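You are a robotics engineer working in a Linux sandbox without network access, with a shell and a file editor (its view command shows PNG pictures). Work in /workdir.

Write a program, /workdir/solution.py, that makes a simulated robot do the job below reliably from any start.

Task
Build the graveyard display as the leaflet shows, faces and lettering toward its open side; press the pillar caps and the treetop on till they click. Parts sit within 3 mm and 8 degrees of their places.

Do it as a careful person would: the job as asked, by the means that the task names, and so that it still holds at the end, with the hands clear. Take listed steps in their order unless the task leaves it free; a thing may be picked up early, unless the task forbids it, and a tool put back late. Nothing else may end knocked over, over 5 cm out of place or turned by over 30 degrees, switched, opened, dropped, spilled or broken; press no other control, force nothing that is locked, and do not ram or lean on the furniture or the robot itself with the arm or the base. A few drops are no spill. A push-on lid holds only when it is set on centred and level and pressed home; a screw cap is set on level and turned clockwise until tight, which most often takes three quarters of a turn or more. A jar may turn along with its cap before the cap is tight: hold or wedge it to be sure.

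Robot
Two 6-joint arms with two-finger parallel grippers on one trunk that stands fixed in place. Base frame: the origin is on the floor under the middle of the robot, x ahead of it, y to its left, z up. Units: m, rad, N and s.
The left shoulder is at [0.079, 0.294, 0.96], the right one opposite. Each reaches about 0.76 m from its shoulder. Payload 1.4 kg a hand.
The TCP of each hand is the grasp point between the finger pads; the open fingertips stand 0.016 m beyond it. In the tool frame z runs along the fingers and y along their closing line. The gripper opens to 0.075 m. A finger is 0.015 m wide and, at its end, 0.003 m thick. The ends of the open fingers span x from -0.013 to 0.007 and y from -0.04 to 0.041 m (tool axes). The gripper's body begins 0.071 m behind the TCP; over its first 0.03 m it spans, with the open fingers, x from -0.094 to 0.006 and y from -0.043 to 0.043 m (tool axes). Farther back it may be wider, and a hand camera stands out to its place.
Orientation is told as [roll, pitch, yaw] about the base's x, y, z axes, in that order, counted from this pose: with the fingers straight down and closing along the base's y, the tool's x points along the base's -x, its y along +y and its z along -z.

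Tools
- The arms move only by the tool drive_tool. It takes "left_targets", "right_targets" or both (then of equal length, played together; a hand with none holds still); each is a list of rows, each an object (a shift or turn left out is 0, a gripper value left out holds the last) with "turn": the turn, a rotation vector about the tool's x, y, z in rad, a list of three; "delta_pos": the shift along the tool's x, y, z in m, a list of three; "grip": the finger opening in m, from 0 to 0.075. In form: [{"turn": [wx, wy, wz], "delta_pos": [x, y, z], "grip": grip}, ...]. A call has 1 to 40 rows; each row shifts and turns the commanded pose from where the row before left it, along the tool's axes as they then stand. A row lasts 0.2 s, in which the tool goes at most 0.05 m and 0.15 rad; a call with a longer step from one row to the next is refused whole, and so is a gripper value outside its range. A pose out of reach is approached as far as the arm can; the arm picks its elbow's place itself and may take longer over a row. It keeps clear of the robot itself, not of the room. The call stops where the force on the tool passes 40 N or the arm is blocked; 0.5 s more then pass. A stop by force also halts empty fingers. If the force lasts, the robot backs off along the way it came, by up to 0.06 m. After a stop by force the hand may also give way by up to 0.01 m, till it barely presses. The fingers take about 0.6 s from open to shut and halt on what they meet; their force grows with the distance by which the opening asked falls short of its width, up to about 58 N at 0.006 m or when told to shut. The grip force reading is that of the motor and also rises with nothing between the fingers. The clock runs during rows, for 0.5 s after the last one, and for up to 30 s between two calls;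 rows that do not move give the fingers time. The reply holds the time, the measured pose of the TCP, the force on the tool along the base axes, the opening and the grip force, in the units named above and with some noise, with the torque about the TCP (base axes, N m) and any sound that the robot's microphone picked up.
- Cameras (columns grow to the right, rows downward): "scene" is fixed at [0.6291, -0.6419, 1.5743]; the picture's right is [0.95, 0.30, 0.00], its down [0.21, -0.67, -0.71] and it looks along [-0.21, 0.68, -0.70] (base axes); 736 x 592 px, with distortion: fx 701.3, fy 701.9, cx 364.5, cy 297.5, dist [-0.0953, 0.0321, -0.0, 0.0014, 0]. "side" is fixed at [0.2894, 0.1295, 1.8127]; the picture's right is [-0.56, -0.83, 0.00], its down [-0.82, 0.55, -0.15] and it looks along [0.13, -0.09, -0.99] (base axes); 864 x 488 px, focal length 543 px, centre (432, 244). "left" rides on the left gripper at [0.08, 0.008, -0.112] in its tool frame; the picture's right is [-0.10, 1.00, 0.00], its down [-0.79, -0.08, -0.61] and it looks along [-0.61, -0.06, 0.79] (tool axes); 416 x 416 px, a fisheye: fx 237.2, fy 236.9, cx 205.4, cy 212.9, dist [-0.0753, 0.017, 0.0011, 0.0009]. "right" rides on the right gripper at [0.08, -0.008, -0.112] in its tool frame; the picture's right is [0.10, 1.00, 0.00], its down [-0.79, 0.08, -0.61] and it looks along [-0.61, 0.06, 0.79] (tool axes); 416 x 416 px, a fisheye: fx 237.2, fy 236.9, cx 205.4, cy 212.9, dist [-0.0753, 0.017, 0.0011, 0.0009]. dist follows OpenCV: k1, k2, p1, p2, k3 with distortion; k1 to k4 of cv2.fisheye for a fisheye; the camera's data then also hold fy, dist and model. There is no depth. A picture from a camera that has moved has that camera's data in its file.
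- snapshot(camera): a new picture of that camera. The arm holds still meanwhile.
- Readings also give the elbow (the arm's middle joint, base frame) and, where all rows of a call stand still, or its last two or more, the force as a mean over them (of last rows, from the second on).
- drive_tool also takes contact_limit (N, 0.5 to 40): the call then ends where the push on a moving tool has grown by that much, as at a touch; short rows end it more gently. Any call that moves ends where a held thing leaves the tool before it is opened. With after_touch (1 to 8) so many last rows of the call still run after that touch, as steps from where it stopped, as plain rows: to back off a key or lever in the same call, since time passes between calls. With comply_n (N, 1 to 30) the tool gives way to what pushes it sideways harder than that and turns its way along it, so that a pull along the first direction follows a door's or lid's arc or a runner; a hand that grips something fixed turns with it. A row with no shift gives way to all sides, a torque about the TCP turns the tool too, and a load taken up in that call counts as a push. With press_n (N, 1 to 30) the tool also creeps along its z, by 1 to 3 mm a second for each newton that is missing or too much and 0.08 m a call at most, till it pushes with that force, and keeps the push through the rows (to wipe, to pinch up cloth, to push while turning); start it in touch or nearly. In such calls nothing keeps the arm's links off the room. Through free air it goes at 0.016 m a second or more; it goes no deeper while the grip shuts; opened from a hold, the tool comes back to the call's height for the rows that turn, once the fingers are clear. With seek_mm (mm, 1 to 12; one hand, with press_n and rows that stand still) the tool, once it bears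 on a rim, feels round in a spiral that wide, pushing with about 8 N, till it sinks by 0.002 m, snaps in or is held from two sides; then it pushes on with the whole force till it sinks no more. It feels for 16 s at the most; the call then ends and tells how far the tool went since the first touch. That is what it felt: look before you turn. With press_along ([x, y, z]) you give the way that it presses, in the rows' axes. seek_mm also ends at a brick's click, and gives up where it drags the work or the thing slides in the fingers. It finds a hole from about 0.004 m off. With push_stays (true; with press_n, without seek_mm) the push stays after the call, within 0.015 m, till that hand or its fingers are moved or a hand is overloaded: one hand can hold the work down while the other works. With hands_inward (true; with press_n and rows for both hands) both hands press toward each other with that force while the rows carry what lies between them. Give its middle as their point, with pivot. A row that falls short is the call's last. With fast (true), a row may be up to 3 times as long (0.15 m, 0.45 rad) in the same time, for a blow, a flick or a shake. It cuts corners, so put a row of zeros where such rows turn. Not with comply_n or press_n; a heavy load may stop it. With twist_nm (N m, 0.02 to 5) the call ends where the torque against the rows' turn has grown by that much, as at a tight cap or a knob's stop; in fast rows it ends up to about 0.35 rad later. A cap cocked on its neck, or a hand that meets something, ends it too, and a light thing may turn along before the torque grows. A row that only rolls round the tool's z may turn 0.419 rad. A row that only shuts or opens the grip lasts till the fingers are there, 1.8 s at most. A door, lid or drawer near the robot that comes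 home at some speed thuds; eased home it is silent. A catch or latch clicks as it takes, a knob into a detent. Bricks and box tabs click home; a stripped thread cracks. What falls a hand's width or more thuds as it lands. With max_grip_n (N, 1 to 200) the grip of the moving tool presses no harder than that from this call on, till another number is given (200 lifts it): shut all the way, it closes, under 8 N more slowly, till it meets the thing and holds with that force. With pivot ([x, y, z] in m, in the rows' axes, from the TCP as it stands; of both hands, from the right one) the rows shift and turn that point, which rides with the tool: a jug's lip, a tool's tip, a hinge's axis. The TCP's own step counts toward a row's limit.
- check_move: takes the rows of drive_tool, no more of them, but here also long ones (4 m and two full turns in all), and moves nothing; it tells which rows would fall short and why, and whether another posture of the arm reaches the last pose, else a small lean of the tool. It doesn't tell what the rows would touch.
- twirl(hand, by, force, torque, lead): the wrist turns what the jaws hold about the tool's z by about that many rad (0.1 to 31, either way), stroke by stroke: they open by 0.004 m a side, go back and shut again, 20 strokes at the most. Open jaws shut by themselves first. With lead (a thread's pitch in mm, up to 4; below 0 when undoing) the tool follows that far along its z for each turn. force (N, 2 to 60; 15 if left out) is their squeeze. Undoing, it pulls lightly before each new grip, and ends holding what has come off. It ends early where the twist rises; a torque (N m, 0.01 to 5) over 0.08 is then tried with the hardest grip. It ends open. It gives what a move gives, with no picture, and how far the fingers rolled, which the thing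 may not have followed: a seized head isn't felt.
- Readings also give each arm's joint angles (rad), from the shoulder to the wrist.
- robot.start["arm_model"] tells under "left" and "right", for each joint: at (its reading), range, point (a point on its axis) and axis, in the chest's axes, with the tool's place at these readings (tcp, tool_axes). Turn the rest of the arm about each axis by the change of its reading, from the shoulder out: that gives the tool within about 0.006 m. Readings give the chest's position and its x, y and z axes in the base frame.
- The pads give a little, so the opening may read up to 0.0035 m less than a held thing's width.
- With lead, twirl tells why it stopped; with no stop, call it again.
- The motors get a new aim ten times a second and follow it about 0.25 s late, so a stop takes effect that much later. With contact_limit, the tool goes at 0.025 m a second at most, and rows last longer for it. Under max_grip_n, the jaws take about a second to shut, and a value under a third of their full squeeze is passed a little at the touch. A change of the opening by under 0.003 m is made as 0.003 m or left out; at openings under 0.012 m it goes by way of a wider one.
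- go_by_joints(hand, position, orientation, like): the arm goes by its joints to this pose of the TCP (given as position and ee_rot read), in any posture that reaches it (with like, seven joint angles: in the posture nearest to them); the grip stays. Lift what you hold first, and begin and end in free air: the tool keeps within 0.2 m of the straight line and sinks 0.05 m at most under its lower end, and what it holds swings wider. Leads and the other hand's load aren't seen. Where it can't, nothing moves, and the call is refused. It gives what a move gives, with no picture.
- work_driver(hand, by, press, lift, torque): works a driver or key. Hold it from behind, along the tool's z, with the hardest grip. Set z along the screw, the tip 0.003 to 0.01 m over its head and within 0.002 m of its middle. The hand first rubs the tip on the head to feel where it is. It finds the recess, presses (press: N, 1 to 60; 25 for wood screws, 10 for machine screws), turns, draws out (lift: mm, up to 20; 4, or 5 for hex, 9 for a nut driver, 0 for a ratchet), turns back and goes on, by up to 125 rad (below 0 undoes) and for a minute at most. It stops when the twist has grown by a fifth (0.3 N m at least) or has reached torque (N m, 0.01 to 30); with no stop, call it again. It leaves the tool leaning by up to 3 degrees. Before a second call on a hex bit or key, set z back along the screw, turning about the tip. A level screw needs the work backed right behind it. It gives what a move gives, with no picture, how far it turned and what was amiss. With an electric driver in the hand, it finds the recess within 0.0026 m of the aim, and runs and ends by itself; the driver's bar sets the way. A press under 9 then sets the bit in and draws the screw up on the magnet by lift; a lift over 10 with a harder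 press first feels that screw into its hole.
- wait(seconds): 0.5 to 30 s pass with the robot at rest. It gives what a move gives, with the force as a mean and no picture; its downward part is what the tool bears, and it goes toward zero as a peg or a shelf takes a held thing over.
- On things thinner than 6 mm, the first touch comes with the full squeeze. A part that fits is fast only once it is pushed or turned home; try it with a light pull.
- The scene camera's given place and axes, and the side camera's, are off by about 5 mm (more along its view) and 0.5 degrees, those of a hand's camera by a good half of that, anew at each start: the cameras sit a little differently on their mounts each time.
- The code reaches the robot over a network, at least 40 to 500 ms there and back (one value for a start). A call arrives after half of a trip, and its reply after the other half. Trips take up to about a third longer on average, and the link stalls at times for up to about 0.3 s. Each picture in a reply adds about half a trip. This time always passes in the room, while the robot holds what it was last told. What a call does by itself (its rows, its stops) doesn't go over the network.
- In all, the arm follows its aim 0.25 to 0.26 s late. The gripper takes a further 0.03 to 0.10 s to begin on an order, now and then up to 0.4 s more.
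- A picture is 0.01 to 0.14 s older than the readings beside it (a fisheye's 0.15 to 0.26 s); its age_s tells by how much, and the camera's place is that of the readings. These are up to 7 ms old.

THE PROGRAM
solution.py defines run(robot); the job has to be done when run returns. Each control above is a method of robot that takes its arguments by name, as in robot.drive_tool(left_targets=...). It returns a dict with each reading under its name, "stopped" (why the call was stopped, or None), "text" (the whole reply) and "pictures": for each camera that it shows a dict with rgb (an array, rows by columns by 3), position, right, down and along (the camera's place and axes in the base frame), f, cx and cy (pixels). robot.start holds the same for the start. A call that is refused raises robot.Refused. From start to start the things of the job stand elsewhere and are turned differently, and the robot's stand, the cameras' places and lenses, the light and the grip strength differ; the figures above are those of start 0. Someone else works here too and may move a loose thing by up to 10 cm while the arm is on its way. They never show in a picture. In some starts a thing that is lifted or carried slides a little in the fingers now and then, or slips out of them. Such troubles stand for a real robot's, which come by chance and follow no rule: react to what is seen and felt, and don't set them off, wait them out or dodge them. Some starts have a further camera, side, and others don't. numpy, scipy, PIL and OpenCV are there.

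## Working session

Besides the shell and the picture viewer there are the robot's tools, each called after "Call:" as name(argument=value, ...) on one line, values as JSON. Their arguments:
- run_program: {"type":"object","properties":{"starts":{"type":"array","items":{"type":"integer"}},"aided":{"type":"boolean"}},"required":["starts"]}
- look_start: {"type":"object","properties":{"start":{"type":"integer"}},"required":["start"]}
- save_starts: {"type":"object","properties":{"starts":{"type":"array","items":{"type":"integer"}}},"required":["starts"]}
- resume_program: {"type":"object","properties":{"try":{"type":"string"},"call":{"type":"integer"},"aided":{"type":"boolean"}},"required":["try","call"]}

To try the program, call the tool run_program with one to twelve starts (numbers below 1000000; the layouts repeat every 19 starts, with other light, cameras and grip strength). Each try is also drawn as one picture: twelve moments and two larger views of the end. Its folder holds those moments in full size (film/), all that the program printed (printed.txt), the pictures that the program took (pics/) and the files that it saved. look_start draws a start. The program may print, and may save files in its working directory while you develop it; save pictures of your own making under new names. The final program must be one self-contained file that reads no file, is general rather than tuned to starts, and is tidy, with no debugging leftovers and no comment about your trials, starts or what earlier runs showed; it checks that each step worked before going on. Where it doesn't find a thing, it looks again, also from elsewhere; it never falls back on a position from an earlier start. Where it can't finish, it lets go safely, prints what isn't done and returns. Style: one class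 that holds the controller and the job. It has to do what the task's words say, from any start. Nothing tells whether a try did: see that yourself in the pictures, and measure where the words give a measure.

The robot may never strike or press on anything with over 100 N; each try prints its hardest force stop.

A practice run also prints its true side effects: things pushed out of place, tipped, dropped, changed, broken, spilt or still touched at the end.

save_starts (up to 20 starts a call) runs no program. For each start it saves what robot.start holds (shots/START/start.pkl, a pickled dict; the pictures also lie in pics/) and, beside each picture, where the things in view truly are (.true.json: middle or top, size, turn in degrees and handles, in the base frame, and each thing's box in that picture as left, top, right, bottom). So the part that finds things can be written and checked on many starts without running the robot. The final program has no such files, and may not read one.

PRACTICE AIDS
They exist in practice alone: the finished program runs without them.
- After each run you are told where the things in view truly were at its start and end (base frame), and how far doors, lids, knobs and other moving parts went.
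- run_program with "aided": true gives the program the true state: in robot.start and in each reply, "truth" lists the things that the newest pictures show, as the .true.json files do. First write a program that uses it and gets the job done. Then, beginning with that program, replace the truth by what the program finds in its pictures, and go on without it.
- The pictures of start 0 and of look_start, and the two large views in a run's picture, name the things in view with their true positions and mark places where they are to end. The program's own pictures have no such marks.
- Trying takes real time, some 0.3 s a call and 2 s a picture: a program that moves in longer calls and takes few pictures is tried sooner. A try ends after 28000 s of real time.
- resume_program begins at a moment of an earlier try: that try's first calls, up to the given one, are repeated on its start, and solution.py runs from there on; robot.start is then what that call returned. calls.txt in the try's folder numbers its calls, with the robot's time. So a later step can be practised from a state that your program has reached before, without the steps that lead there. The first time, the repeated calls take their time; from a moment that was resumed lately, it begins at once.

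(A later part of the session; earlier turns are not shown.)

```bash
cd /workdir && cat src/f_find.py
```

```text
    # ------------------------------------------------------------ finding things

    def survey(self):
        """Find the bench and everything on it, and learn the arms' flaws on the way."""
        for arm in self.arms:
            self.park(arm)
        views, need = [], None
        for arm in self.arms:
            views.append(self.overview(arm))
            self.find_leaflet(views)
            cells = self.ground(0.02)
            need = np.ones(len(cells))[:, None] * np.ones(len(SIDES)) if need is None else need
            views += islice(self.views_of(cells, need, [arm]), 7)
            self.find_leaflet(views)
            self.park(arm)
        for latest in (views, views[len(views) // 2:]):
            for thing, share in self.discover(latest, False):
                if thing.parent is None and share < 0.6:
                    self.lose(thing)
        if any(thing.lost for thing in self.parts):
            self.discover(views, True)
        self.find_leaflet(views)
        self.surveyed = True

    def overview(self, arm):
        """A view from high up in which the plinth and the bench are recognised."""
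        for number, (bearing, tilt) in enumerate(((-40, 25), (-25, 35), (-55, 25), (-35, 10))):
            place = arm_root(arm.side)[:3, 3] + rot_z(arm.side * bearing * DEG) @ (0.32, 0, 0.02)
            self.travel(arm, pose(place, hand_turn(arm.side * (bearing + 15) * DEG, tilt * DEG)), WIDE, 3)
            view = self.snapshot(arm)
            if number == 0:
                self.study_hand(view)
            if self.watch_plinth(view) and (not self.rack.lost or self.find_bench(view)):
                return self.observe(view, False)
        raise RuntimeError("the plinth and the bench are not in sight")

    def overlooks_plinth(self, view):
        """Whether a view should show enough of the plinth to track it."""
        expect(view, self.scene(view, self.parts + [self.plinth]))
        return self.in_sight(view, self.plinth) > 1500 and view.pose[2, 3] > TABLE + LOW_VIEW

    def watch_plinth(self, view):
        """Track the plinth in a view or, if that is from high enough, look for it anew. Tells whether the view shows it."""
        if not self.plinth.lost:
            if not self.overlooks_plinth(view):
                return False
            self.loosen(self.plinth, (0.1, 0.1, 0, 0, 0, 0.05))
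            if self.track(view, self.plinth, (5, 5, 0, 0, 0, 3)):
                return True
        if view.pose[2, 3] < TABLE + HIGH_VIEW:
            return False
        dots, heading, self.plinth.lost = self.plinth.kind.dots, yaw_of(self.where(self.plinth)), True
        expect(view, self.scene(view, self.parts))
        grid = np.array([pose((x, y, TABLE)) for x in np.arange(0.24, 0.84, 0.03) for y in np.arange(-0.45, 0.5, 0.03)])
        starts = best_of([view], dots, grid, 1) @ FACE_SPINS[:18:6]
        place = best_of([view], dots, climb([view], dots, starts, sliding(25, 15), self.chance, 30), 1)
        starts = place @ FACE_SPINS[::18]
        if self.surveyed and self.plinth.searches < 3:
            starts = starts[[abs(wrap(yaw_of(start) - heading, 2 * np.pi)) <= np.pi / 4 for start in starts]]
        place = best_of([view], dots, climb([view], dots, starts, tumbling(4, 2), self.chance, 40), 1)[0]
        gain, covered, _ = support([view], dots, place[None])[:, 0]
        if gain < 0.35 * covered or covered < 2500:
            return False
        self.reset(self.plinth, None, pose((*place[:2, 3], TABLE), rot_z(yaw_of(place))), (25, 25, 0, 0, 0, 4))
        self.plinth.lost = not self.track(view, self.plinth, (5, 5, 0, 0, 0, 3))
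        self.plinth.searches *= self.plinth.lost
        return not self.plinth.lost

    def find_bench(self, view):
        """Find the table with its rack and stand, on which the plinth lies."""
        expect(view, self.scene(view))
        view.explained[:] = 0.5
        middle = self.where(self.plinth)[:3, 3]
        grid = np.array([pose(middle, rot_z(yaw * DEG)) @ pose((-x, -y, 0)) for yaw in range(-170, 0, 10)
                         for x in np.arange(0, 0.45, 0.03) for y in np.arange(-0.16, 0.06, 0.03)])
        places = climb([view], LANDMARKS, best_of([view], LANDMARKS, grid, 6), sliding(15, 4), self.chance, 24)
        place = best_of([view], LANDMARKS, places, 1)
        gain, covered, _ = support([view], LANDMARKS, place)[:, 0]
        self.note("bench", place[0, :3, 3] * 1e3, yaw_of(place[0]) / DEG, gain, covered)
        if gain < 0.1 * covered:
            return False
        self.reset(self.rack, None, place[0], (5, 5, 0, 0, 0, 1.5))
        self.reset(self.stand, None, place[0] @ STAND_ON_BENCH, (6, 6, 0, 0, 0, 2))
        return True

    def find_leaflet(self, views):
        self.recall(views, [self.leaflet])
        starts = self.where(self.rack) @ np.array([pose((x, 0.095, 0)) for x in (0.14, 0.22)])
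        places = climb(views, LEAFLET_FOOT, starts, sliding(20, 2), self.chance, 20, 10)
        self.reset(self.leaflet, None, best_of(views, LEAFLET_FOOT, places, 1)[0], (3, 3, 0, 0, 0, 1))

    def recall(self, views, without=()):
        """Bring earlier views up to date with what is known now."""
        for view in views:
            view.pose = self.where(self.rack) @ view.from_rack
            expect(view, self.scene(view, without))

    def observe(self, view, with_plinth=True):
        """Learn from a view what it tells of the known things."""
        if with_plinth:
            self.watch_plinth(view)
        for holder in (self.rack, self.stand):
            if not self.surveyed:
                self.adopt([view], self.seat_guesses([slot for slot in SLOTS if getattr(self, slot.base) is holder]))
            expect(view, self.scene(view, self.parts + [holder]))
            if self.in_sight(view, holder) > 1000:
                self.track(view, holder, (0, 0, 0, 0, 0, 0))
        self.notice_gaps(view)
        view.from_rack = self.relate(self.rack, view.arm.camera)[0]
        return view

    def ground(self, spacing):
        """A grid of points just above the table, the plinth, the rack and the stand."""
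        grid = np.stack(np.meshgrid(np.arange(-0.122, 0.56, spacing), np.arange(-0.245, 0.245, spacing), [0], indexing="ij"), -1)
        return self.grounded(apply(self.where(self.rack), grid.reshape(-1, 3))) + Z * GROUND_RISE

    def grounded(self, points):
        """The points of the table, the plinth, the rack or the stand that lie under these."""
        points = points * [1, 1, 0] + Z * TABLE
        for holder in (self.plinth, self.rack, self.stand):
            body, local = holder.shape.solids[0].corners, apply(inverse(self.where(holder)), points)
            points[np.all(np.abs(local[:, :2]) < body.max(0)[:2], 1) & (not holder.lost), 2] = TABLE + body[:, 2].max()
        return points

    def views_of(self, points, need, arms, near=0.22):
        """Yield views, each from where a camera sees most of the points from the sides that are still needed."""
        while True:
            options = [self.vantage(arm, points, need, near) for arm in arms]
            best = max(options, key=lambda option: option.worth * (5 if option.arm.held else 1 if option.arm.parked else 1.3))
            if best.worth <= 0:
                return
            arm = best.arm
            need *= (1 - 0.85 * best.sights) * (1 - 0.4 * best.sights.max(1, keepdims=True))
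            self.park(self.other(arm))
            self.travel(arm, best.tool, None if arm.held else WIDE, 3)
            yield self.observe(self.snapshot(arm))

    def vantage(self, arm, points, need, near):
        """The best of many random poses for an arm's camera."""
        count, chance = 1500, self.chance
        aims = points[chance.choice(len(points), count, p=need.sum(1) / need.sum())]
        bearings = np.arctan2(*(aims - arm.root.place[:3, 3]).T[1::-1]) + chance.normal(0, 0.9, count)
        angles = np.c_[bearings, -chance.uniform(-0.3, 0.9, count), chance.normal(0, 0.25, count)]
        tools = np.tile(np.eye(4), (count, 1, 1))
        tools[:, :3, :3] = Rotation.from_euler("ZYX", angles).as_matrix() @ DOWNWARD
        rays = np.c_[chance.uniform(-0.5, 0.5, count), chance.uniform(-0.6, -0.1, count), np.ones(count)]
        rays *= (near * chance.uniform(0.7, 1.4, count) / np.linalg.norm(rays, axis=1))[:, None]
        tools[:, :3, 3] = aims - np.einsum("nij,nj->ni", tools[:, :3, :3], apply(arm.camera.place, rays))
        postures, strain = self.strain(arm, tools)
        lowest = TABLE + (0.095 if any(thing.lost for thing in self.things) else 0.04) + 0.05 * bool(arm.held)
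        kept = np.flatnonzero((strain < 1.2) & (tools[:, 2, 3] > lowest) & (self.exposure(arm, postures) == 0))[:150]
        if len(kept):
            kept = kept[self.room_for(arm, postures[kept], WIDE, self.obstacles([arm.held]), False, horizon=0.03) > 0.022]
        if not len(kept):
            return Record(arm=arm, worth=0)
        blank, heights = self.blank_view(arm, np.eye(4), WIDE), self.heights([arm.held])
        blank.nearness = np.where(blank.usable, draw(arm.lens, [blank.hand], (0, 0, arm.lens.width, arm.lens.height), False)[0][0], 1e3).ravel()
        best = Record(arm=arm, worth=0)
        for tool in tools[kept]:
            camera = tool @ arm.camera.place
            _, distances, clear = glimpse(blank, apply(inverse(camera), points).T)
            ways = (camera[:3, 3] - points) / distances[:, None]
            marks = points[:, None] + ways[:, None] * np.minimum(SIGHT_STEPS, distances[:, None])[..., None]
            clear &= np.all(heights[height_cells(marks)] < marks[..., 2], 1)
            sights = np.maximum(ways @ SIDES.T, 0) ** 3 * (clear * np.minimum(near / distances, 1) ** 2)[:, None]
            if np.sum(sights * need) > best.worth:
                best = Record(arm=arm, worth=np.sum(sights * need), tool=tool, sights=sights)
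        return best

    def heights(self, without):
        """A map of how high the known things stand."""
        heights = np.zeros((HEIGHT_CELLS, HEIGHT_CELLS))
        for thing in self.things:
            if not thing.lost and thing not in without:
                points = apply(self.where(thing), thing.kind.points)
                np.maximum.at(heights, height_cells(points), points[:, 2])
        return heights

    def odd_sites(self, views, thorough):
        """Points of the ground over which the views show something that is not known: the middles of such spots, or all."""
        ground, totals = self.ground(0.003), 0
        points = np.vstack([ground, ground + Z * 0.025]) if thorough else ground
        for view in views:
            panels = [Record(shape=thing.kind.bulk, place=inverse(view.pose) @ self.where(thing))
                      for thing in self.parts if thing.kind.name == "fence" and not thing.lost]
            barred = maximum_filter(draw(view.lens, panels, (0, 0, view.lens.width, view.lens.height), False)[1][0], 5).ravel()
            pixels, distances, clear = glimpse(view, apply(inverse(view.pose), points).T)
            vague = (barred[pixels] > 0) | (view.explained[pixels] == 0.75)
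            weights = clear / np.maximum(distances, 0.2) ** 3
            totals = totals + weights * np.where(vague, [[0], [0.15]], [1 - view.explained[pixels], np.ones(len(points))])
        odd = (totals[0] > (0.6 if thorough else 0.8) * (totals[1] + 3)).reshape(1 + thorough, GROUND_COLUMNS, -1).any(0)
        odd = blurred(odd.astype(np.float32), 2.0)
        if not thorough:
            return thinned(ground[((odd == maximum_filter(odd, 5)) & (odd > 0.45)).ravel()], 0.008) - Z * GROUND_RISE
        ground, odd = ground.reshape(*odd.shape, 3)[::2, ::2].reshape(-1, 3), maximum_filter(odd, 5)[::2, ::2].ravel()
        return ground[[k for k in np.argsort(-odd)[:250] if odd[k] > 0.4]] - Z * GROUND_RISE

    def missing(self, kind):
        return [thing for thing in self.parts if thing.kind is kind and thing.lost]

    def seat_guesses(self, seats):
        """Guesses that lost parts stand in those of the seats that are free."""
        guesses = []
        for seat in seats:
            base, kind = getattr(self, seat.base), seat.kind
            if self.missing(kind) and not base.lost and not self.occupant(seat) and all(name in self.seated for name in seat.on):
                spins = FACE_SPINS[::3] if kind.name in ("doll", "treetop") else FACE_SPINS[:1]
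                guesses += [Record(kind=kind, place=self.seat_pose(seat) @ spin, weight=1.15, base=base,
                                   spreads=(0.4, 0.4, 1, 1.5, 1.5, 8 if len(spins) > 1 else 1)) for spin in spins]
        return guesses

    def occupant(self, seat):
        """The part that stands in or just over a seat, if any."""
        middle = apply(self.where(getattr(self, seat.base)), seat.place[:3, 3])
        for thing in self.parts:
            place = self.where(thing)
            if (thing.kind is seat.kind and not thing.lost and thing.parent not in self.arms
                    and norm((place[:3, 3] - middle) * [1, 1, 0.4]) < 0.008 and lean_of(place) < 30 * DEG):
                return thing
        return None

    def site_guesses(self, views, kind, sites, ups):
        """Guesses that a part of this kind rests at one of the sites with one of these sides up (None for any)."""
        guesses, wanted = [], 4 + 3 * len(self.missing(kind))
        holders = self.obstacles([thing for thing in self.parts if thing not in self.seated.values()])
        paper = [make_obstacle(self.leaflet.shape, self.where(self.leaflet), 0.012 if kind.name == "ghost" else -0.005)]
        for up in ups:
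            upright = up is kind.rests[0]
            if up is None:
                turns = Rotation.random(150, random_state=self.chance).as_matrix()
            else:
                turns = [rot_z(yaw * DEG) @ turn(least_turn(up, Z)) for yaw in np.arange(0, 360 / (kind.turns if upright else 1), 22.5)]
            places = np.array([pose(site) for site in sites])[:, None] @ np.array([resting(kind.shape, r, 0, 0, 0) for r in turns])
            gains, covered, _ = support(views, kind.dots, places.reshape(-1, 4, 4)).reshape(3, len(sites), -1)
            scores = np.maximum(gains, 0) ** 2 / (covered + 1)
            chosen = [k for k in np.argsort(-scores.max(1))[:wanted] if scores[k].max() > 0]
            if chosen:
                size = max(4, 0.2 * kind.shape.radius / MM)
                starts = places[chosen, scores[chosen].argmax(1)]
                ends = (climb(views, kind.dots, starts, tumbling(size, 14), self.chance, 40, 14) if up is None
                        else climb(views, kind.dots, starts, sliding(size, 12), self.chance))
                spreads = (3, 3, 3, 10, 10, 10) if up is None else (2, 2, 0.1, 0.1, 0.1, 6) if upright else (2, 2, 1, 6, 6, 6)
                ends = ends[(clearance(carried(ends, kind.shape.middle[None]), np.zeros(1), holders) > -2 * MM)
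                            & (clearance(carried(ends, kind.points), np.zeros(len(kind.points)), paper) > 0)]
                guesses += [Record(kind=kind, place=place, weight=0.7 if up is None else 1 if up is kind.usual else 0.8, base=None,
                                   spreads=spreads) for place in ends]
        return guesses

    def discover(self, views, thorough, any_way=False):
        """Give the lost parts the poses that account best for what the known scene leaves unexplained.

        A quick search thinks only of parts that rest as they usually do."""
        self.recall(views)
        if not self.surveyed:
            self.adopt(views, self.seat_guesses(SLOTS))
        sites, guesses = self.odd_sites(views, thorough), self.seat_guesses(SEATS + SLOTS * self.surveyed)
        for kind in KINDS.values():
            if self.missing(kind) and len(sites):
                guesses += self.site_guesses(views, kind, sites, kind.rests + [None] * any_way if thorough else [kind.usual])
        found = self.adopt(views, guesses)
        if found and thorough and any(thing.lost for thing in self.parts):
            found += self.discover(views, thorough, any_way)
        return found

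    def adopt(self, views, guesses):
        """Accept the guesses that hold up, the best first. Gives the parts found, and how plainly each shows."""
        accepted = []
        for guess in guesses:
            guess.rated, guess.score = -1, np.inf
        while guesses:
            guess = guesses.pop(int(np.argmax([guess.score for guess in guesses])))
            kind, middle = guess.kind, apply(guess.place, guess.kind.shape.middle)
            if not self.missing(kind) or sum(other is kind and norm(middle - point) < 0.008 for other, point in self.mirages) > 1:
                continue
            if guess.rated < len(accepted):
                tables = [support([view], kind.dots, JITTERS @ guess.place) for view in views]
                guess.totals = sum(table[:, table[0].argmax()] for table in tables)
                guess.rated, guess.score = len(accepted), guess.weight * guess.totals[0]
                gain, covered, alike = guess.totals
                stocked = guess.base in (self.rack, self.stand) and not self.surveyed
                needed = 150 - min(covered, 130) if stocked else kind.vivid * max(120, 0.2 * covered)
                guesses += [guess] * bool(gain > needed and alike > 0.45 * covered)
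                continue
            if guess.base is None:
                guess.place = best_turned(views, kind, guess.place, self.chance)
            thing = min(self.missing(kind), key=lambda thing: norm(self.where(thing)[:3, 3] - middle))
            self.reset(thing, guess.base, inverse(self.where(guess.base)) @ guess.place, guess.spreads)
            thing.faced, thing.sized = not kind.face, guess.base is not None or not self.surveyed and guess.weight == 1
            self.note("found", thing, guess.totals)
            accepted.append((thing, guess.totals[0] / guess.totals[1] / kind.vivid))
            for view in views:
                expect(view, [Record(shape=kind.shape, place=inverse(view.pose) @ guess.place)], False)
                self.read_face(view, thing)
        return accepted

    def search(self, thing):
        """Look for a lost thing: first near where it was, then, and after failures with it, all over the bench."""
        thing.searches += 1
        cells, effort = self.ground(0.02), min(thing.searches + thing.failures // 3, 4)
        distances = np.linalg.norm(cells[:, :2] - self.where(thing)[:2, 3], axis=1)
        need = np.exp(-0.5 * (distances / (0.06 * effort ** 1.5)) ** 2)[:, None] * np.ones(len(SIDES)) + 1e-4
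        views = []
        for view in islice(self.views_of(cells, need, self.arms), 1 + 2 * effort):
            views.append(view)
            if not thing.lost:
                break
        if not self.plinth.lost:
            self.discover(views, True, thing.searches > 1)

    def attitudes(self, views, thing):
        """Guesses at how a part may lie on its spot: on each of its sides and turned every way, or as it was first seen."""
        kind, place = thing.kind, self.where(thing)
        middle = apply(place, kind.shape.middle)
        spot, guesses = self.grounded(middle[None])[0], []
        for up in kind.rests:
            upright = up is kind.rests[0]
            turns = [rot_z(yaw * DEG) @ turn(least_turn(up, Z)) for yaw in np.arange(0, 360 / (kind.turns if upright else 1), 24)]
            places = climb(views, kind.dots, np.array([resting(kind.shape, r, *spot) for r in turns]), sliding(3, 5), self.chance, 12, 5)
            guesses += [Record(place=place, cost=0, spreads=(2, 2, 1.5, 1, 1, 10) if upright else (2, 2, 1.5, 8, 8, 10)) for place in places]
        gains, covered, _ = support(views, kind.dots, np.array([guess.place for guess in guesses]))
        guesses = [guesses[k] for k in np.argsort(-gains) if gains[k] > gains.max() - 0.3 * covered.mean()]
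        spins = [turned_about(place, middle, place[:3, :3] @ axis * np.pi) for axis in (0 * X, X, Y, Z)]
        return guesses + [Record(place=place, cost=ODD_ATTITUDE, spreads=(2, 2, 2, 10, 10, 10)) for place in spins]

    def size_up(self, thing):
        """Find how a part lies: look at it from near by, and keep the guess whose drawing fits all these views best."""
        self.busy, kind, views = thing, thing.kind, []
        aim = apply(self.where(thing), kind.shape.middle) + Z * 0.012
        for view in islice(self.views_of(aim[None], np.ones((1, len(SIDES))), self.arms, 0.13 + kind.shape.radius), 3):
            views += [view] * (not thing.lost and not self.screened(view, thing))
        thing.sized = True
        if thing.lost or not views:
            return
        self.recall(views, [thing])
        guesses = self.attitudes(views, thing)
        for guess in guesses:
            guess.spread = about_middle(kind.shape, guess.place, guess.spreads)
        for view in views:
            turning, starts = both(view.pose[:3, :3]), [inverse(view.pose) @ guess.place for guess in guesses]
            priors = [(start, np.linalg.inv(turning.T @ guess.spread @ turning)) for start, guess in zip(starts, guesses)]
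            for guess, body in zip(guesses, self.contest(view, thing, priors, [1.5, 1, 1, 0.5, 0, 0])):
                step, firmness = difference(body.place, body.prior[0]), body.prior[1]
                guess.cost += body.misfit + step @ firmness @ step
                guess.place = view.pose @ body.place
                guess.spread = (turning @ np.linalg.inv(firmness + body.evidence.information) @ turning.T
                                + about_middle(kind.shape, guess.place, (1, 1, 1, 1, 1, 1)))
        best = min(guesses, key=lambda guess: guess.cost)
        self.note("sized", thing, guesses, views)
        upright, middle = lean_of(best.place) < 6 * DEG, apply(best.place, kind.shape.middle)
        if upright:
            best.place = resting(kind.shape, rot_z(yaw_of(best.place)), *self.grounded(middle[None])[0])
        self.reset(thing, None, best.place, (1.5, 1.5, 0.1, 0.1, 0.1, 5) if upright else (1.5, 1.5, 1, 4, 4, 4), middle)
        thing.faced, thing.signs = not kind.face, 0 * thing.signs
        for view in views:
            expect(view, self.scene(view))
            self.read_face(view, thing)

    def read_face(self, view, thing):
        """Gather what a view tells of where a thing's face is."""
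        thing.signs += np.max([face_evidence(view, thing.kind, shifted(self.where(thing), Z * rise) @ FACE_SPINS)
                               for rise in (-2 * MM, 0, 2 * MM)], 0)

    @staticmethod
    def face_spins(thing):
        """The numbers of the spins at which a thing's face may be, given its outline."""
        return np.arange(0, len(FACE_SPINS), 1 if thing.kind.name == "ghost" else len(FACE_SPINS) // 2)

    def faces_elsewhere(self, thing):
        """Whether the views speak plainly for a thing's face being well away from where its model has it."""
        options = self.face_spins(thing)
        near = np.abs(wrap(options, len(FACE_SPINS))) <= 2
        return thing.signs[options[~near]].max() > max(thing.signs[options[near]].max(), 0) + 0.3

    def inspect(self, thing):
        """Look at a thing from several sides, turning its model's face to where it most likely is, until that is plain."""
        middle, options = apply(self.where(thing), thing.shape.middle), self.face_spins(thing)
        need = 0.4 + np.maximum(-SIDES @ self.where(thing)[:3, 1], 0)[None]
        for view in islice(self.views_of((middle + Z * 0.02)[None], need, self.arms, 0.17), 4):
            if self.screened(view, thing):
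                continue
            before = self.where(thing)
            self.find_again(view, thing, (6, 6, 0.3, 0.5, 0.5, 10))
            if len(options) > 2:
                thing.signs = np.roll(thing.signs, -round(yaw_of(inverse(before) @ self.where(thing)) / (5 * DEG)))
            expect(view, self.scene(view))
            self.read_face(view, thing)
            best = options[blurred(np.tile(thing.signs, 3)[None], 1.0)[0, len(FACE_SPINS) + options].argmax()]
            thing.place, thing.signs = thing.place @ FACE_SPINS[best], np.roll(thing.signs, -best)
            rivals = thing.signs[options[np.abs(wrap(options, len(FACE_SPINS))) > 9]]
            self.note("signs", thing.kind.name, best * 5, thing.signs[0], rivals.max())
            if thing.signs[0] > rivals.max() + 0.35 and (len(options) == 2 or thing.signs[0] > 0.3):
                self.loosen(thing, (0.3, 0.3, 0, 0, 0, 6))
                thing.faced = self.track(view, thing, (2, 2, 0.3, 0.5, 0.5, 10))
                self.note("faced", thing.kind.name, yaw_of(self.where(thing)) / DEG)
                return

    def find_again(self, view, thing, slack):
        """Track a thing that the view must show, unless something is in the way."""
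        if thing.lost or not (self.screened(view, thing) or self.track(view, thing, slack)):
            self.mirages.append((thing.kind, apply(self.where(thing), thing.shape.middle)))
            self.lose(thing)
            raise RuntimeError(f"the {thing.kind.name} is not where it was")
```

```bash
cd /workdir && cat src/d_grasps.py; cat tmp/e40.py; cat tmp/t318.py
```

```text
# ---------------------------------------------------------------- room for the arm

def row_of_balls(start, end, radius, count):
    return np.c_[np.linspace(start, end, count), np.full(count, radius)] * MM


def finger_balls(fine):
    """Balls (x, y, z, radius) that cover the finger on the tool's +y side when the hand is shut."""
    tip, stem = hand_shape(1, 0).solids[:2]
    groups = [(skin(model([tip]), 0.0035 if fine else 0.01), 0), (skin(model([stem]), 0.009 if fine else 0.02), 1.5 * MM)]
    return np.vstack([np.c_[points, np.full(len(points), radius)] for points, radius in groups]
                     + [row_of_balls((-70, y, -67), (-96, y, -67), 6, 4) for y in (8, 20)]
                     + [row_of_balls((-44, 0.6 * y, -29), (-78, y, -57), 4, 6 if fine else 4) for y in (7, 20)])


FINGER_BALLS = {fine: finger_balls(fine) for fine in (False, True)}
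PALM_BALLS = np.vstack([row_of_balls((-2, y, -81), (-88, y, -81), 12, 6) for y in (-34, -12, 12, 34)]
                       + [row_of_balls((-44, 0, -100), (-44, 0, -175), 32, 4), row_of_balls((-82, 0, -98), (0, 0, 0), 18, 1)])
LINK_BALLS = [(1, row_of_balls((0, 0, 130), (0, 0, 264), 42, 4)), (2, row_of_balls((-55, 0, 30), (-60, 0, 245), 38, 7)),
              (3, row_of_balls((0, 0, 40), (-62, 0, 68), 43, 2))]
WRIST_SWAY = np.float32(7 * MM)


def hand_balls(sides, gap, fine):
    """Balls that cover the hand, with the camera as it sits on the given sides, in the tool's frame."""
    finger = FINGER_BALLS[fine] + [0, gap / 2, 0, 0]
    cameras = [row_of_balls((-10, 0, -112), (75, 8 * side, -121), 8, 9) for side in sides]
    cameras += [row_of_balls((88.5, 9 * side, -123), (0, 0, 0), 17, 1) for side in sides]
    return np.vstack([finger, finger * [1, -1, 1, 1], PALM_BALLS] + cameras)


def lowest_of_hand(tools, gaps):
    """Roughly, the height of the hand's lowest point in each of many poses."""
    ups, fingers = tools[:, 2], np.array([(6.3, 2.7, 15.5), (-4.8, 2.7, 15.5), (-20.9, 5.3, -4.3), (-100, 22, -63)]) * MM
    heights = ups[:, ::2] @ fingers[:, ::2].T - np.abs(ups[:, 1:2]) * (fingers[:, 1] + gaps[:, None] / 2)
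    return ups[:, 3] + np.minimum(heights.min(1), ups[:, :3] @ (0.0885, 0, -0.123) - 0.02)


def carried(places, balls):
    """The middles of the balls for each of many poses, as x, y and z tables."""
    rows = np.moveaxis(places[:, :3], 1, 0).astype(np.float32)
    return rows @ np.c_[balls[:, :3], np.ones(len(balls))].T.astype(np.float32)


def make_obstacle(shape, place, margin=0.0):
    solids = moved(shape.solids, place)
    lows, highs = (np.array([pick(part.corners, 0) for part in solids]) for pick in (np.min, np.max))
    return Record(solids=solids, lows=lows, highs=highs, margin=margin)


def clearance(middles, radii, obstacles, horizon=0.02):
    """For each row of balls, the least room between them and the obstacles, up to a horizon."""
    room = np.full(middles.shape[1], horizon)
    low, high = (middles - radii).min(2), (middles + radii).max(2)
    for obstacle in obstacles:
        reach = horizon + obstacle.margin
        start, end = obstacle.lows.min(0)[:, None] - reach, obstacle.highs.max(0)[:, None] + reach
        rows = np.flatnonzero(np.all((high > start) & (low < end), 0))
        if not len(rows):
            continue
        near = middles[:, rows]
        row, ball = np.nonzero(np.all((near + radii > start[..., None]) & (near - radii < end[..., None]), 0))
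        points = near[:, row, ball]
        gaps = np.full(len(row), reach)
        for part, start, end in zip(obstacle.solids, obstacle.lows, obstacle.highs):
            boxed = np.maximum(start[:, None] - points, points - end[:, None]).max(0) - radii[ball]
            close = np.flatnonzero(boxed < gaps)
            outside = (part.normals @ points[:, close] - part.offsets[:, None]).max(0) - radii[ball[close]]
            gaps[close] = np.minimum(gaps[close], np.maximum(outside, boxed[close]))
        np.minimum.at(room, rows[row], gaps - obstacle.margin)
    return room


# ---------------------------------------------------------------- grasps

PAD_SPOTS = np.array([(-0.5, 0, 10.5), (-2, 0, 4), (0.3, 0, 13.5)]) * MM
PAD_EDGE = np.array([4.5, 0, 11]) * MM
OPENING = 9 * MM
WIDE = 75 * MM
STAND_OFF = 45 * MM
HOVER = 26 * MM
FINGERTIPS = np.array([0.75, 0, 15.5]) * MM
FORK = np.array([0, -1.5, 20.5]) * MM
FORK_PRESSES = np.array([pose(FORK, hand_turn(yaw * DEG, 15 * DEG)) @ pose(-FINGERTIPS) for yaw in (0, 180, 50, 230, 117, 297)])
FENCE_HOLDS = np.array([pose((x, 0, 0.039), hand_turn(yaw * DEG, tilt * DEG)) @ pose(-PAD_SPOTS[0])
                        for x, yaw, tilt in product((-0.03, 0, 0.03), (0, 180), (0, 20, 40))])
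PAST_TWIGS = [((0, 0, z), closing + 180 * (tilt > 0), tilt, 17)
              for z, closing, tilt in product((4, 6), range(-6, 10, 3), (-57, -54, -51, -48, -34, -31, 70, 73, 76, 79))]
FENCE_LEANS = (0, -8, 8, -14, 14, -19, 19, -23, 23, -26, 26, -30, 30)
SLOT_LEAN = 15 * DEG
SOFT_PINCH = 2.2 * MM
HARD_SQUEEZE = 42
IN_PLANE = np.array([True, False, True, False, True, False])
OVERHANG = 16.5 * MM
RAKE = 50 * MM


def pad_spots(kind):
    """Where on the pads a kind may be held. The pads' very ends would squeeze a rod out."""
    return PAD_SPOTS[:{"fence": 1, "trunk": 2}.get(kind.name, 3)]


def room_round(kind, tools, gaps, back):
    """The room that the fingers, opened so wide and drawn back so far, have beside the thing that they pinch."""
    room, own = np.zeros(len(tools)), [make_obstacle(kind.bulk, np.eye(4))]
    for gap in np.unique(gaps):
        balls, alike = hand_balls((-1, 1), gap, True), np.flatnonzero(gaps == gap)
        for rows in np.array_split(alike, 1 + len(alike) // 300):
            room[rows] = clearance(carried(tools[rows] @ pose(-Z * back), balls), balls[:, 3], own, 0.002)
    return room


def make_grasps(kind, families):
    """A table of pinches by family and variant. Any variant of a family leaves the thing held alike.

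    A family gives the hold and poses askew to it from which the thing settles into it, the width, and the spot on the pads."""
    tools, widths, spots = (np.array(column) for column in zip(*families))
    kept = room_round(kind, tools[:, 0], widths, 0) > -1.6 * MM
    tools, widths, spots = tools[kept], widths[kept], spots[kept]
    skews = np.linalg.norm(np.cross(tools[:, :, :3, 1], tools[:, :1, :3, 1]), axis=-1)
    openings = widths[:, None] + OPENING + np.round(12 * skews) * 2 * MM
    middles = tools[:, 0, :3, 3] + (tools[:, 0, :3, :3] @ spots[..., None])[..., 0]
    costs = (spots[:, 2:] > 12 * MM) + skews / (8 * DEG) + (skews / 0.36) ** 6 + (8 + 60 * skews) * np.abs(middles[:, :1])
    costs += 250 * np.abs(middles[:, 1:2]) * (kind.name != "plinth")
    if kind.name == "fence":
        hidden_post = np.abs(tools[:, :1, 0] @ CAMERA_MOUNTS[1][:, 3]) < 0.095
        costs += np.where(widths[:, None] < 10 * MM, 1.2 * hidden_post, np.where(skews < 0.01, 0, np.inf))
    for column, back in product(range(tools.shape[1]), (0, 0.012, 0.026)):
        rows = np.flatnonzero(np.isfinite(costs[:, 0] + costs[:, column]))
        room = room_round(kind, tools[rows, column], openings[rows, column], back)
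        costs[rows, column] += np.where(room > 0.3 * MM, 2 - room / MM, np.inf)
    kept = np.isfinite(costs[:, 0])
    columns = np.tile(np.arange(tools.shape[1]), kind.turns)
    spins = np.repeat([pose(rotation=rot_z(2 * np.pi * k / kind.turns)) for k in range(kind.turns)], tools.shape[1], 0)
    return Record(tools=spins @ tools[kept][:, columns], held=spins @ tools[kept, :1], openings=openings[kept][:, columns],
                  costs=costs[kept][:, columns], widths=widths[kept], spots=spots[kept], leaning=columns > 0, spins=spins)


def edge_pinches():
    """Holds for a fence that lies flat: across its height, with the lowest corner of the fingertips just over the ground."""
    for x, bearing, tilt in product((-0.04, -0.02, 0, 0.02, 0.04), (0, 180), range(-10, 51, 10)):
        attitude = rot_x(90 * DEG) @ hand_turn(bearing * DEG, tilt * DEG)
        corner = max(np.array([(6.3, 0, 15.5), (-4.8, 0, 15.5), (-10.9, 0, 9.3)]) * MM, key=attitude[1].dot)
        yield (x, 0, 0.022), attitude, 44 * MM, corner - attitude[1] * 1.2 * MM


def grasp_table(kind):
    """The usual ways to pinch a kind."""
    if not kind.grasps:
        leans, pinches = FENCE_LEANS if kind.name == "fence" else (0,), PAST_TWIGS * (kind.name == "treetop")
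        for middle, yaw, width in kind.pinches:
            yaws = np.arange(12, 372, 15) if yaw is None else np.arange(yaw, yaw + 360, 90 if kind.turns == 4 else 180)
            pinches += product([middle], yaws[yaws - yaws[0] < 360 / kind.turns], range(-180, 180, 10), [width])
        holds = [(np.multiply(middle, MM), hand_turn((closing - 90) * DEG, tilt * DEG), width * MM, spot)
                 for (middle, closing, tilt, width), spot in product(pinches, pad_spots(kind))]
        holds += edge_pinches() if kind.name == "fence" else []
        kind.grasps = make_grasps(kind, [([pose(middle, rot_x(lean * DEG) @ attitude) @ pose(-spot) for lean in leans], width, spot)
                                         for middle, attitude, width, spot in holds])
    return kind.grasps


def ledges(holder):
    """Poses of a fence that lies on a block with its top edge standing out over a side, in the block's frame."""
    size = holder.solids[0].corners.max(0)
    for side in range(4):
        ahead, across = (size[1], size[0]) if side % 2 == 0 else (size[0], size[1])
        for along in (-0.03, 0, 0.03) if across > 0.06 else (0,):
            yield pose(rotation=rot_z(side * 90 * DEG)) @ pose((along, 0.044 - OVERHANG - ahead, size[2] + 2 * MM), rot_x(90 * DEG))


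def settled_lines(kind, yaw, lines):
    """For fingers that close askew along these lines of a thing's frame: the lines along which they end up holding it."""
    bearings = np.arctan2(lines[:, 1], lines[:, 0])
    if yaw is not None:
        bearings -= wrap(bearings - yaw * DEG, np.pi / 2 if kind.turns == 4 else np.pi)
    return np.c_[np.cos(bearings), np.sin(bearings), np.zeros(len(lines))]


def with_hold(grasps, hold, width, spot):
    """The table with a hand's present hold as its first family."""
    tools, row = grasps.spins @ hold, np.zeros(len(grasps.spins))
    first = dict(tools=tools, held=tools, openings=row + width + OPENING, costs=row, widths=width, spots=spot)
    return Record(leaning=grasps.leaning, **{name: np.concatenate([[value], getattr(grasps, name)]) for name, value in first.items()})


def make_move(arm, grasps, family, variant):
    return Record(arm=arm, width=grasps.widths[family], spot=grasps.spots[family],
                  grasp=grasps.tools[family, variant], held=grasps.held[family, variant],
                  opening=grasps.openings[family, variant], leaning=grasps.leaning[variant])


def approaches(tools, rise):
    """The tool poses, and poses on the ways to them along the fingers and from above."""
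    return np.array([tools] + [way for k in (0.4, 1) for way in (tools @ pose(-Z * k * STAND_OFF), pose(Z * k * rise) @ tools)])


def resting(shape, rotation, x, y, floor=TABLE):
    """The pose of a shape that is turned so and lies on a floor with its middle over x, y."""
    middle = rotation @ shape.middle
    return pose((x - middle[0], y - middle[1], floor - (shape.corners @ rotation[2]).min()), rotation)



class Dropper(Dev):
    pics=False
    def travel(s, arm, tool, gap=None, rest=0):
        t=arm.held
        if t and s.todo.get(t.kind.name,0)>0 and s.rng.random()<.75:
            s.todo[t.kind.name]-=1; s.dropping=True
        Dev.travel(s,arm,tool,gap,rest)
    dropping=False
    def follow(s, arm, path, rest=0, free=True, **o):
        if s.dropping:
            s.dropping=False; k=int(s.rng.integers(3,max(len(path),4)+1)); t=arm.held
            if k>6: Dev.follow(s,arm,path[:k-6],0,False)
            arm.held=None
            Dev.follow(s,arm,path[max(k-6,0):k],2,False,grip=min(arm.gap+.01,.075))
            arm.held=t
            s.say('TROUBLE dropped on purpose',t.kind.name,f1(s.where(t)[:3,3]*1e3))
            s.set_grip(arm,0) if False else None
            s.drop(arm)
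        return Dev.follow(s,arm,path,rest,free,**o)
    def blame(s,t):
        Dev.blame(s,t)
        if t.failures>9: raise KeyboardInterrupt
def run(robot):
    import traceback
    pickle.dump({c: robot.start['pictures'][c] for c in ('left', 'right')}, open('lenses.pkl', 'wb'))
    s=Dropper(robot); s.rng=np.random.default_rng(int(abs(robot.start['left_position'][0]*1e4+robot.start['right_position'][1]*3e4+robot.start['left_ft_force'][0]*10)))
    s.todo={k:1 for k in PICK(s.rng)}; print('TODO',s.todo)
    try: s.build()
    except BaseException: print(traceback.format_exc(-3))
    s.say('END t',s.robot.t,'cpu %.0f'%time.process_time(),'real %.0f'%(time.time()-T0),'mem',resource.getrusage(0).ru_maxrss//1000)
    print('\n'*3000)
def PICK(r):
    return list(r.choice(['yellow pumpkin','orange pumpkin','mound'],2,False))+list(r.choice(['cross','headstone','doll','ghost','trunk'],2,False))+['cap']+list(r.choice(['pillar','treetop','fence'],1))
exec(open('/workdir/tools/dry.py').read().split("if __name__")[0])
def tryit(run,n,kind,seat=None):
    s=dry(run,n,go=False); t=min([t for t in s.all(kind) if not t.lost and t not in s.seated.values()],key=lambda t:t.place[2,2]); s.busy=t; t0=time.process_time(); t.faced=True; t.failures=0
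    seat=next(x for x in SEATS if x.kind is t.kind and x.name not in s.seated)
    m=s.plan([t],s.seat_pose(seat)@(FACE_SPINS[::3] if kind=='treetop' else FACE_SPINS[:1]),seat)
    print(run,kind,'lean %.0f'%(lean_of(t.place)/DEG),m and ('cost %.1f'%m.cost,'to lean %.0f'%(lean_of(m.tool@inverse(m.held))/DEG),m.leaning),'cpu %.1f'%(time.process_time()-t0)); return s,t
tryit('072_start10',520,'ghost'); tryit('072_start10',148,'yellow pumpkin'); tryit('072_start11',72,'yellow pumpkin'); tryit('072_start3',105,'orange pumpkin'); tryit('072_start3',280,'ghost'); tryit('072_start8',307,'ghost')
tryit('072_start0',233,'doll'); tryit('072_start1',481,'pillar'); tryit('072_start4',392,'trunk'); tryit('072_start9',242,'mound'); tryit('072_start2',109,'mound'); tryit('072_start0',588,'cap')
s,t=tryit('072_start2',839,'treetop'); why(s,t,top=3); print(s.plan([t]) is not None, s.raking(t) is not None)
```

```bash
cd /workdir && cat tools/lines.sh; ls runs/072_start11 | head; grep -n "TROUBLE\|rake" runs/072_start11/printed.txt runs/072_start11/log.txt 2>/dev/null | tail -22 | cut -c1-200
```

```text
#!/bin/bash
# lines.sh RUN from to
awk -v a=$2 -v b=$3 'NF>1 && $1+0>=a && $1+0<=b' /workdir/runs/$1/printed.txt | sed 's/  */ /g' | cut -c1-${4:-130}
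calls.txt
film
film.png
lenses.pkl
moves.pkl
pics
printed.txt
sized_0072.pkl
sized_0072_yellow.png
sized_0095.pkl
runs/072_start11/printed.txt:975:901 TROUBLE there is no room for the hand
runs/072_start11/printed.txt:1095:1032 TROUBLE no way to move the cap
runs/072_start11/printed.txt:1156:1093 TROUBLE no way to move the cap
runs/072_start11/printed.txt:1158:1095 TROUBLE no way to move the cap
runs/072_start11/printed.txt:1226:1160 TROUBLE no cap is to be found
runs/072_start11/printed.txt:1228:1160 TROUBLE no cap is to be found
runs/072_start11/printed.txt:1230:1160 TROUBLE no cap is to be found
runs/072_start11/printed.txt:1232:1160 TROUBLE no cap is to be found
runs/072_start11/printed.txt:1234:1160 TROUBLE no cap is to be found
runs/072_start11/printed.txt:1236:1160 TROUBLE no cap is to be found
runs/072_start11/printed.txt:1238:1160 TROUBLE no cap is to be found
runs/072_start11/printed.txt:1240:1160 TROUBLE no cap is to be found
runs/072_start11/printed.txt:1242:1160 TROUBLE no cap is to be found
runs/072_start11/printed.txt:1244:1160 TROUBLE no cap is to be found
runs/072_start11/printed.txt:1246:1160 TROUBLE no cap is to be found
runs/072_start11/printed.txt:1248:1160 TROUBLE no cap is to be found
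runs/072_start11/printed.txt:1250:1160 TROUBLE no cap is to be found
runs/072_start11/printed.txt:1252:1160 TROUBLE no cap is to be found
runs/072_start11/printed.txt:1254:1160 TROUBLE no cap is to be found
runs/072_start11/printed.txt:1256:1160 TROUBLE no cap is to be found
runs/072_start11/printed.txt:1258:1160 TROUBLE no cap is to be found
runs/072_start11/printed.txt:1260:1160 TROUBLE no cap is to be found
```

```bash
cd /workdir && cat tools/dev.py | head -120
```

```text
# ======================= dev harness
import pickle, os, time, resource
np.set_printoptions(precision=2, suppress=True, linewidth=200)
T0, LIMIT = time.time(), 4500
D6 = np.array([1e3] * 3 + [1 / DEG] * 3)
def extra(r): return [l for l in r['text'].split('\n') if not (l.startswith(('left_', 'right_', 'chest', 't:', 'drive_tool t', 'wait t', 'go_by_joints t', 'stops so far')) or 'joints allow' in l)]
def show(im, s=4, g=0.7):
    im = (255 * (np.clip(im, 0, 255) / 255.) ** g).astype(np.uint8)[::-1, ::-1, ::-1]
    return cv2.resize(im, None, fx=s, fy=s, interpolation=cv2.INTER_CUBIC if s >= 1 else cv2.INTER_AREA)
def trio(v, c, s=3):
    b = c.box; return np.hstack([show(v.image[b[1]:b[3], b[0]:b[2]], s), show(c.painting, s), show(128 + 3 * c.error * v.usable[b[1]:b[3], b[0]:b[2], None], s, 1)])
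class Tap:
    def __init__(s, robot): s.r = robot; s.start = robot.start; s.Refused = robot.Refused; s.n = 0; s.truth = robot.start.get('truth'); s.t = 0; s.pic = None
    def __getattr__(s, name):
        f = getattr(s.r, name)
        def g(**k):
            r = f(**k); s.n += 1; s.t = r.get('t', s.t)
            if r.get('truth'): s.truth = r['truth']
            if name == 'snapshot': s.pic = r['pictures'][k['camera']]
            return r
        return g
NAMES = {'plinth': 'plinth', 'yellow': 'yellow pumpkin', 'orange': 'orange pumpkin', 'mound': 'mound', 'cross': 'cross', 'headstone': 'headstone', 'doll': 'doll', 'ghost': 'ghost', 'trunk': 'trunk', 'pillar': 'pillar', 'fence': 'fence'}
def truths(T):
    T = T['things'] if isinstance(T, dict) else T
    return [([v for k, v in NAMES.items() if k in t['name']][0], pose([*t['centre'][:2], t['centre'][2] - t['size'][2] / 2], rot_z(t['yaw'] * DEG))) for t in T]
MIDS = {'yellow pumpkin': (0, 0, .012), 'orange pumpkin': (0, 0, .0145), 'doll': (0, -.0025, .0225), 'ghost': (0, 0, .0195)}
def f1(a): return '[' + ' '.join('%.1f' % x for x in np.ravel(a)) + ']'
class Dev(Builder):
    pics = True
    def __init__(s, robot): Builder.__init__(s, Tap(robot))
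    def follow(s, arm, path, rest=0, free=True, **o):
        a0, c0 = arm.angles.copy(), arm.command.copy(); s.sent = []
        r = Builder.follow(s, arm, path, rest, free, **o)
        with open('moves.pkl', 'ab') as f: pickle.dump(dict(n=s.robot.n, side=arm.side, a0=a0, c0=c0, path=np.array(path), sent=np.array(s.sent), a1=arm.angles.copy(), c1=arm.command.copy(), rest=rest, free=free, lags=arm.lags.copy(), force=arm.force, held=bool(arm.held)), f)
        s.sent = []
        return r
    def send(s, arm, commands, grip=None, **o): s.sent = getattr(s, 'sent', []) + list(commands); return Builder.send(s, arm, commands, grip, **o)
    def put(s, k, T, sp): t = [t for t in s.all(k) if t.lost][0]; s.reset(t, None, T, sp); t.faced = True; return t
    def from_truth(s):
        for k, T in truths(s.robot.truth):
            T[2, 3] = TABLE + (.004 if k in ('fence', 'cross', 'trunk') else 0)
            if k == 'doll': T = T @ pose((0, .0025, 0))
            s.put(k, T, [2, 2, .1, .06, .06, 1] if k != 'plinth' else [1, 1, .01, .01, .01, .6])
        f = s.all('fence'); P = np.mean([t.place for t in f], 0); P = pose([*P[:2, 3], TABLE], f[0].place[:3, :3] @ rot_z(np.pi * (f[0].place[1, 0] > 0))); s.put('rack', P, [2, 2, .1, .06, .06, 1])
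        s.put('stand', P @ pose((.3885, .003, 0)), [2, 2, .1, .06, .06, 1]); s.put('leaflet', P @ pose((.19, .105, 0)), [1] * 6)
    def all(s, k): return [t for t in s.things if t.kind.name == k]
    def say(s, *a): print(s.robot.n, *a)
    def bearing(s, arm, p): d = np.asarray(p)[:2] - arm_root(arm.side)[:2, 3]; return np.arctan2(d[1], d[0])

    def note(s, what, *a):
        if what == 'track':
            v, t, f = a
            s.say(' ', t.kind.name, f'q{f.misfit:.2f} s{f.surprise:.1f} b{f.backing:.2f}' if f else 'none', s.err(t), *(['held', f1(t.place[:3, 3] * 1e3)] if t is v.arm.held else []))
            if f and s.pics: b = f.copy.box; cv2.imwrite(f'{s.robot.n:03d}_{t.kind.name.split()[0]}.png', trio(v, f.copy, min(3, 300 / max(b[2] - b[0], b[3] - b[1]))))
        elif what == 'reply':
            e = extra(a[0])
            if e or a[0]['stopped']: s.say('  !', a[0]['stopped'], e)
        elif what == 'lag':
            if a[1] > 25: s.say('  lag', f1(a[0] * 1e3), 's%.0f' % a[1])
        elif what == 'opinion': s.say('  opinion', a[0].kind.name, f'q{a[1].misfit:.2f} s{a[1].surprise:.1f} b{a[1].backing:.2f}', f1(a[2]))
        elif what == 'gap': s.say('GAP', a[0].kind.name, f1(s.where(a[0])[:3, 3] * 1e3), f'{a[1]:.0f}/{a[2]:.0f}')
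        elif what == 'landed': s.say('  landed', f1(a[0] * D6), f1(a[1].force))
        elif what == 'grip': s.say(f'  grip {a[0].gap*1e3:.1f} of {a[1].width*1e3:.1f}, {a[0].squeeze} N')
        elif what in ('try', 'down', 'hover'): s.say(' ', what, f1(a[0] * 1e3 - [0, 0, a[2].depth * 1e3 * (what != 'down')]), 'aside', f1(a[1][:2] * 1e3), 'F', a[3].force[2])
        elif what == 'placed':
            d = difference(s.relate(s.plinth, a[0])[0], a[1].place) * D6; d[5] = wrap(d[5], 360 / a[0].kind.turns); s.say('PLACED', a[1].name, f1(d), *a[2:])
        elif what == 'found': s.say('FOUND', a[0].kind.name, f1(s.where(a[0])[:3, 3] * 1e3), 'up', f1(s.where(a[0])[2, :3]), 'yaw %.0f' % (yaw_of(s.where(a[0])) / DEG), f1(a[1]), s.err(a[0]))
        elif what == 'sized':
            t, gs, vs = a; gs = sorted(gs, key=lambda g: g.cost); out = []
            for g in gs:
                if all(norm(g.place[:3, 2] - o.place[:3, 2]) > .5 or t.kind.turns == 1 and norm(g.place[:3, 0] - o.place[:3, 0]) > .9 for o in out): out.append(g)
            s.say('SIZED', t.kind.name, len(vs), 'views', len(gs), 'was %.0f' % (lean_of(s.where(t)) / DEG), ' | '.join('%.0f@%.0f c%.0f%s' % (lean_of(g.place) / DEG, np.arctan2(g.place[1, 2], g.place[0, 2]) / DEG, g.cost, '?' * (g.spreads[2] == 2)) for g in out[:4]))
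            T = s.robot.truth; T = T['things'] if isinstance(T, dict) else T or []; c = apply(gs[0].place, t.shape.middle)
            T = sorted([x for x in T if t.kind.name.split()[0] in x['name']], key=lambda x: norm(x['centre'] - c))
            if T: s.say('SIZEDTRUE', t.kind.name, 'tilt', T[0].get('tilt'), 'yaw', T[0]['yaw'], 'mine %.0f' % (yaw_of(gs[0].place) / DEG), f1((c - T[0]['centre']) * 1e3))
            ims = []
            for v in vs:
                b = Record(shape=t.shape, place=inverse(v.pose) @ gs[0].place); b.prior = (b.place, np.linalg.inv(np.diag((np.array([2, 2, 2, .1, .1, .1]) * UNITS) ** 2))); b.roughness = lambda p: model_spread(t, p)
                u = to_pixels(v.lens, apply(b.place, t.shape.middle)).astype(int); r = int(t.shape.radius * 237 / norm(b.place[:3, 3])) + 6
                box = (max(u[0] - r, 0), max(u[1] - r, 0), min(u[0] + r, 416), min(u[1] + r, 416)); c = match(v, [b] + s.backdrop(v, box, [t]), box, [1, 0, 0])
                ims.append(np.vstack([cv2.resize(show(x, 1), (130, 130), interpolation=cv2.INTER_CUBIC) for x in (v.image[box[1]:box[3], box[0]:box[2]], c.painting)]))
            cv2.imwrite(f'sized_{s.robot.n:04d}_{t.kind.name.split()[0]}.png', np.hstack(ims + [0 * ims[0]] * (3 - len(ims))))
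            pickle.dump([(v.arm.name, v.pose, v.image.astype(np.uint8), v.hand.place, v.usable, v.from_rack) for v in vs], open(f'sized_{s.robot.n:04d}.pkl', 'wb'))
        elif what == 'plan':
            t, name, m = a
            s.say(f'PLAN t{s.robot.t:.0f} cpu{time.process_time():.0f}', name + ('' if t.kind.name in name else ':' + t.kind.name), f1(s.where(t)[:2, 3] * 1e3), *([m.arm.name, f'cost {m.cost:.1f} DUMP {f1(m.tool[:3,3]*1e3)}' if not hasattr(m, 'grasp') else f'cost {m.cost:.1f} to {m.seat.name if m.seat else f1((m.tool@inverse(m.held))[:2,3]*1e3)} tilts {180-lean_of(s.where(t) @ m.grasp)/DEG:.0f} {180-lean_of(m.tool)/DEG:.0f} w{m.width*1e3:.0f} z{apply(m.held,m.spot)[2]*1e3:.0f} lean {m.leaning}'] if m else ['NONE']))
        elif what == 'keep':
            s.keep(a[0])
            if time.time() - T0 > LIMIT: raise KeyboardInterrupt
        elif what == 'trouble': s.say('TROUBLE', a[0] if type(a[0]) is RuntimeError else 'BUG ' + __import__('traceback').format_exc(-4))
        else: s.say(what.upper() if what in ('trouble', 'drag', 'faced', 'audit') else '  ' + what, *[f1(x) if isinstance(x, np.ndarray) else '%.2f' % x if isinstance(x, float) else x for x in a])
    def err(s, t):
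        T = s.robot.truth; T = T['things'] if isinstance(T, dict) else T or []
        C = [np.array(x['centre']) for x in T if t.kind.name.split()[0] in x['name']]; P = [np.array(x['centre']) for x in T if 'plinth' in x['name']]
        if P: s.true_plinth = P[0]
        if not C or not hasattr(s, 'true_plinth') or t is s.plinth: return ''
        c = apply(s.where(t), MIDS.get(t.kind.name, t.shape.middle)) - apply(s.where(s.plinth), [0, 0, .0135]) + s.true_plinth + [0, 0, .0005]
        return 'err' + f1((c - min(C, key=lambda x: norm(x - c))) * 1e3)
    def keep(s, tag):
        shared = {id(s.robot): ('robot', 0), **{id(k): ('kind', n) for n, k in KINDS.items()}, **{id(k.shape): ('shape', n) for n, k in KINDS.items()}, **{id(a.lens): ('lens', a.name) for a in s.arms}}
        with open(f'state_{s.robot.n:04d}.pkl', 'wb') as f:
            P = pickle.Pickler(f); P.persistent_id = lambda o: shared.get(id(o)); P.dump((s.robot.n, s.__dict__))
def restored(cls, robot, path):
    s = cls.__new__(cls); U = pickle.Unpickler(open(path, 'rb')); run = os.path.dirname(path); tap = Tap(robot); L = {}
    def load(k):
        if k[0] == 'lens':
            if k[1] not in L: L[k[1]] = make_lens(pickle.load(open(run + '/lenses.pkl', 'rb'))[k[1]])
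            return L[k[1]]
        return tap if k[0] == 'robot' else KINDS[k[1]] if k[0] == 'kind' else KINDS[k[1]].shape
    U.persistent_load = load; tap.n, d = U.load(); s.doubtful = False; s.balks = []; s.__dict__.update(d)
    for t in s.things: t.sized = getattr(t, 'sized', True)
    for a in s.arms:
        if not hasattr(a, 'aim'): a.lags, a.doubt, a.surprise = LAG_MEANS.copy(), np.diag(np.r_[np.zeros(6), LAG_SPREADS] ** 2), 0; s.rebase(a, a.command, 4)
    if robot.start.get('t'): __import__('shutil').copy(run + '/lenses.pkl', 'lenses.pkl')
    return s
def begin(robot):
    pickle.dump({c: robot.start['pictures'][c] for c in ('left', 'right')}, open('lenses.pkl', 'wb')); return Dev(robot)
```

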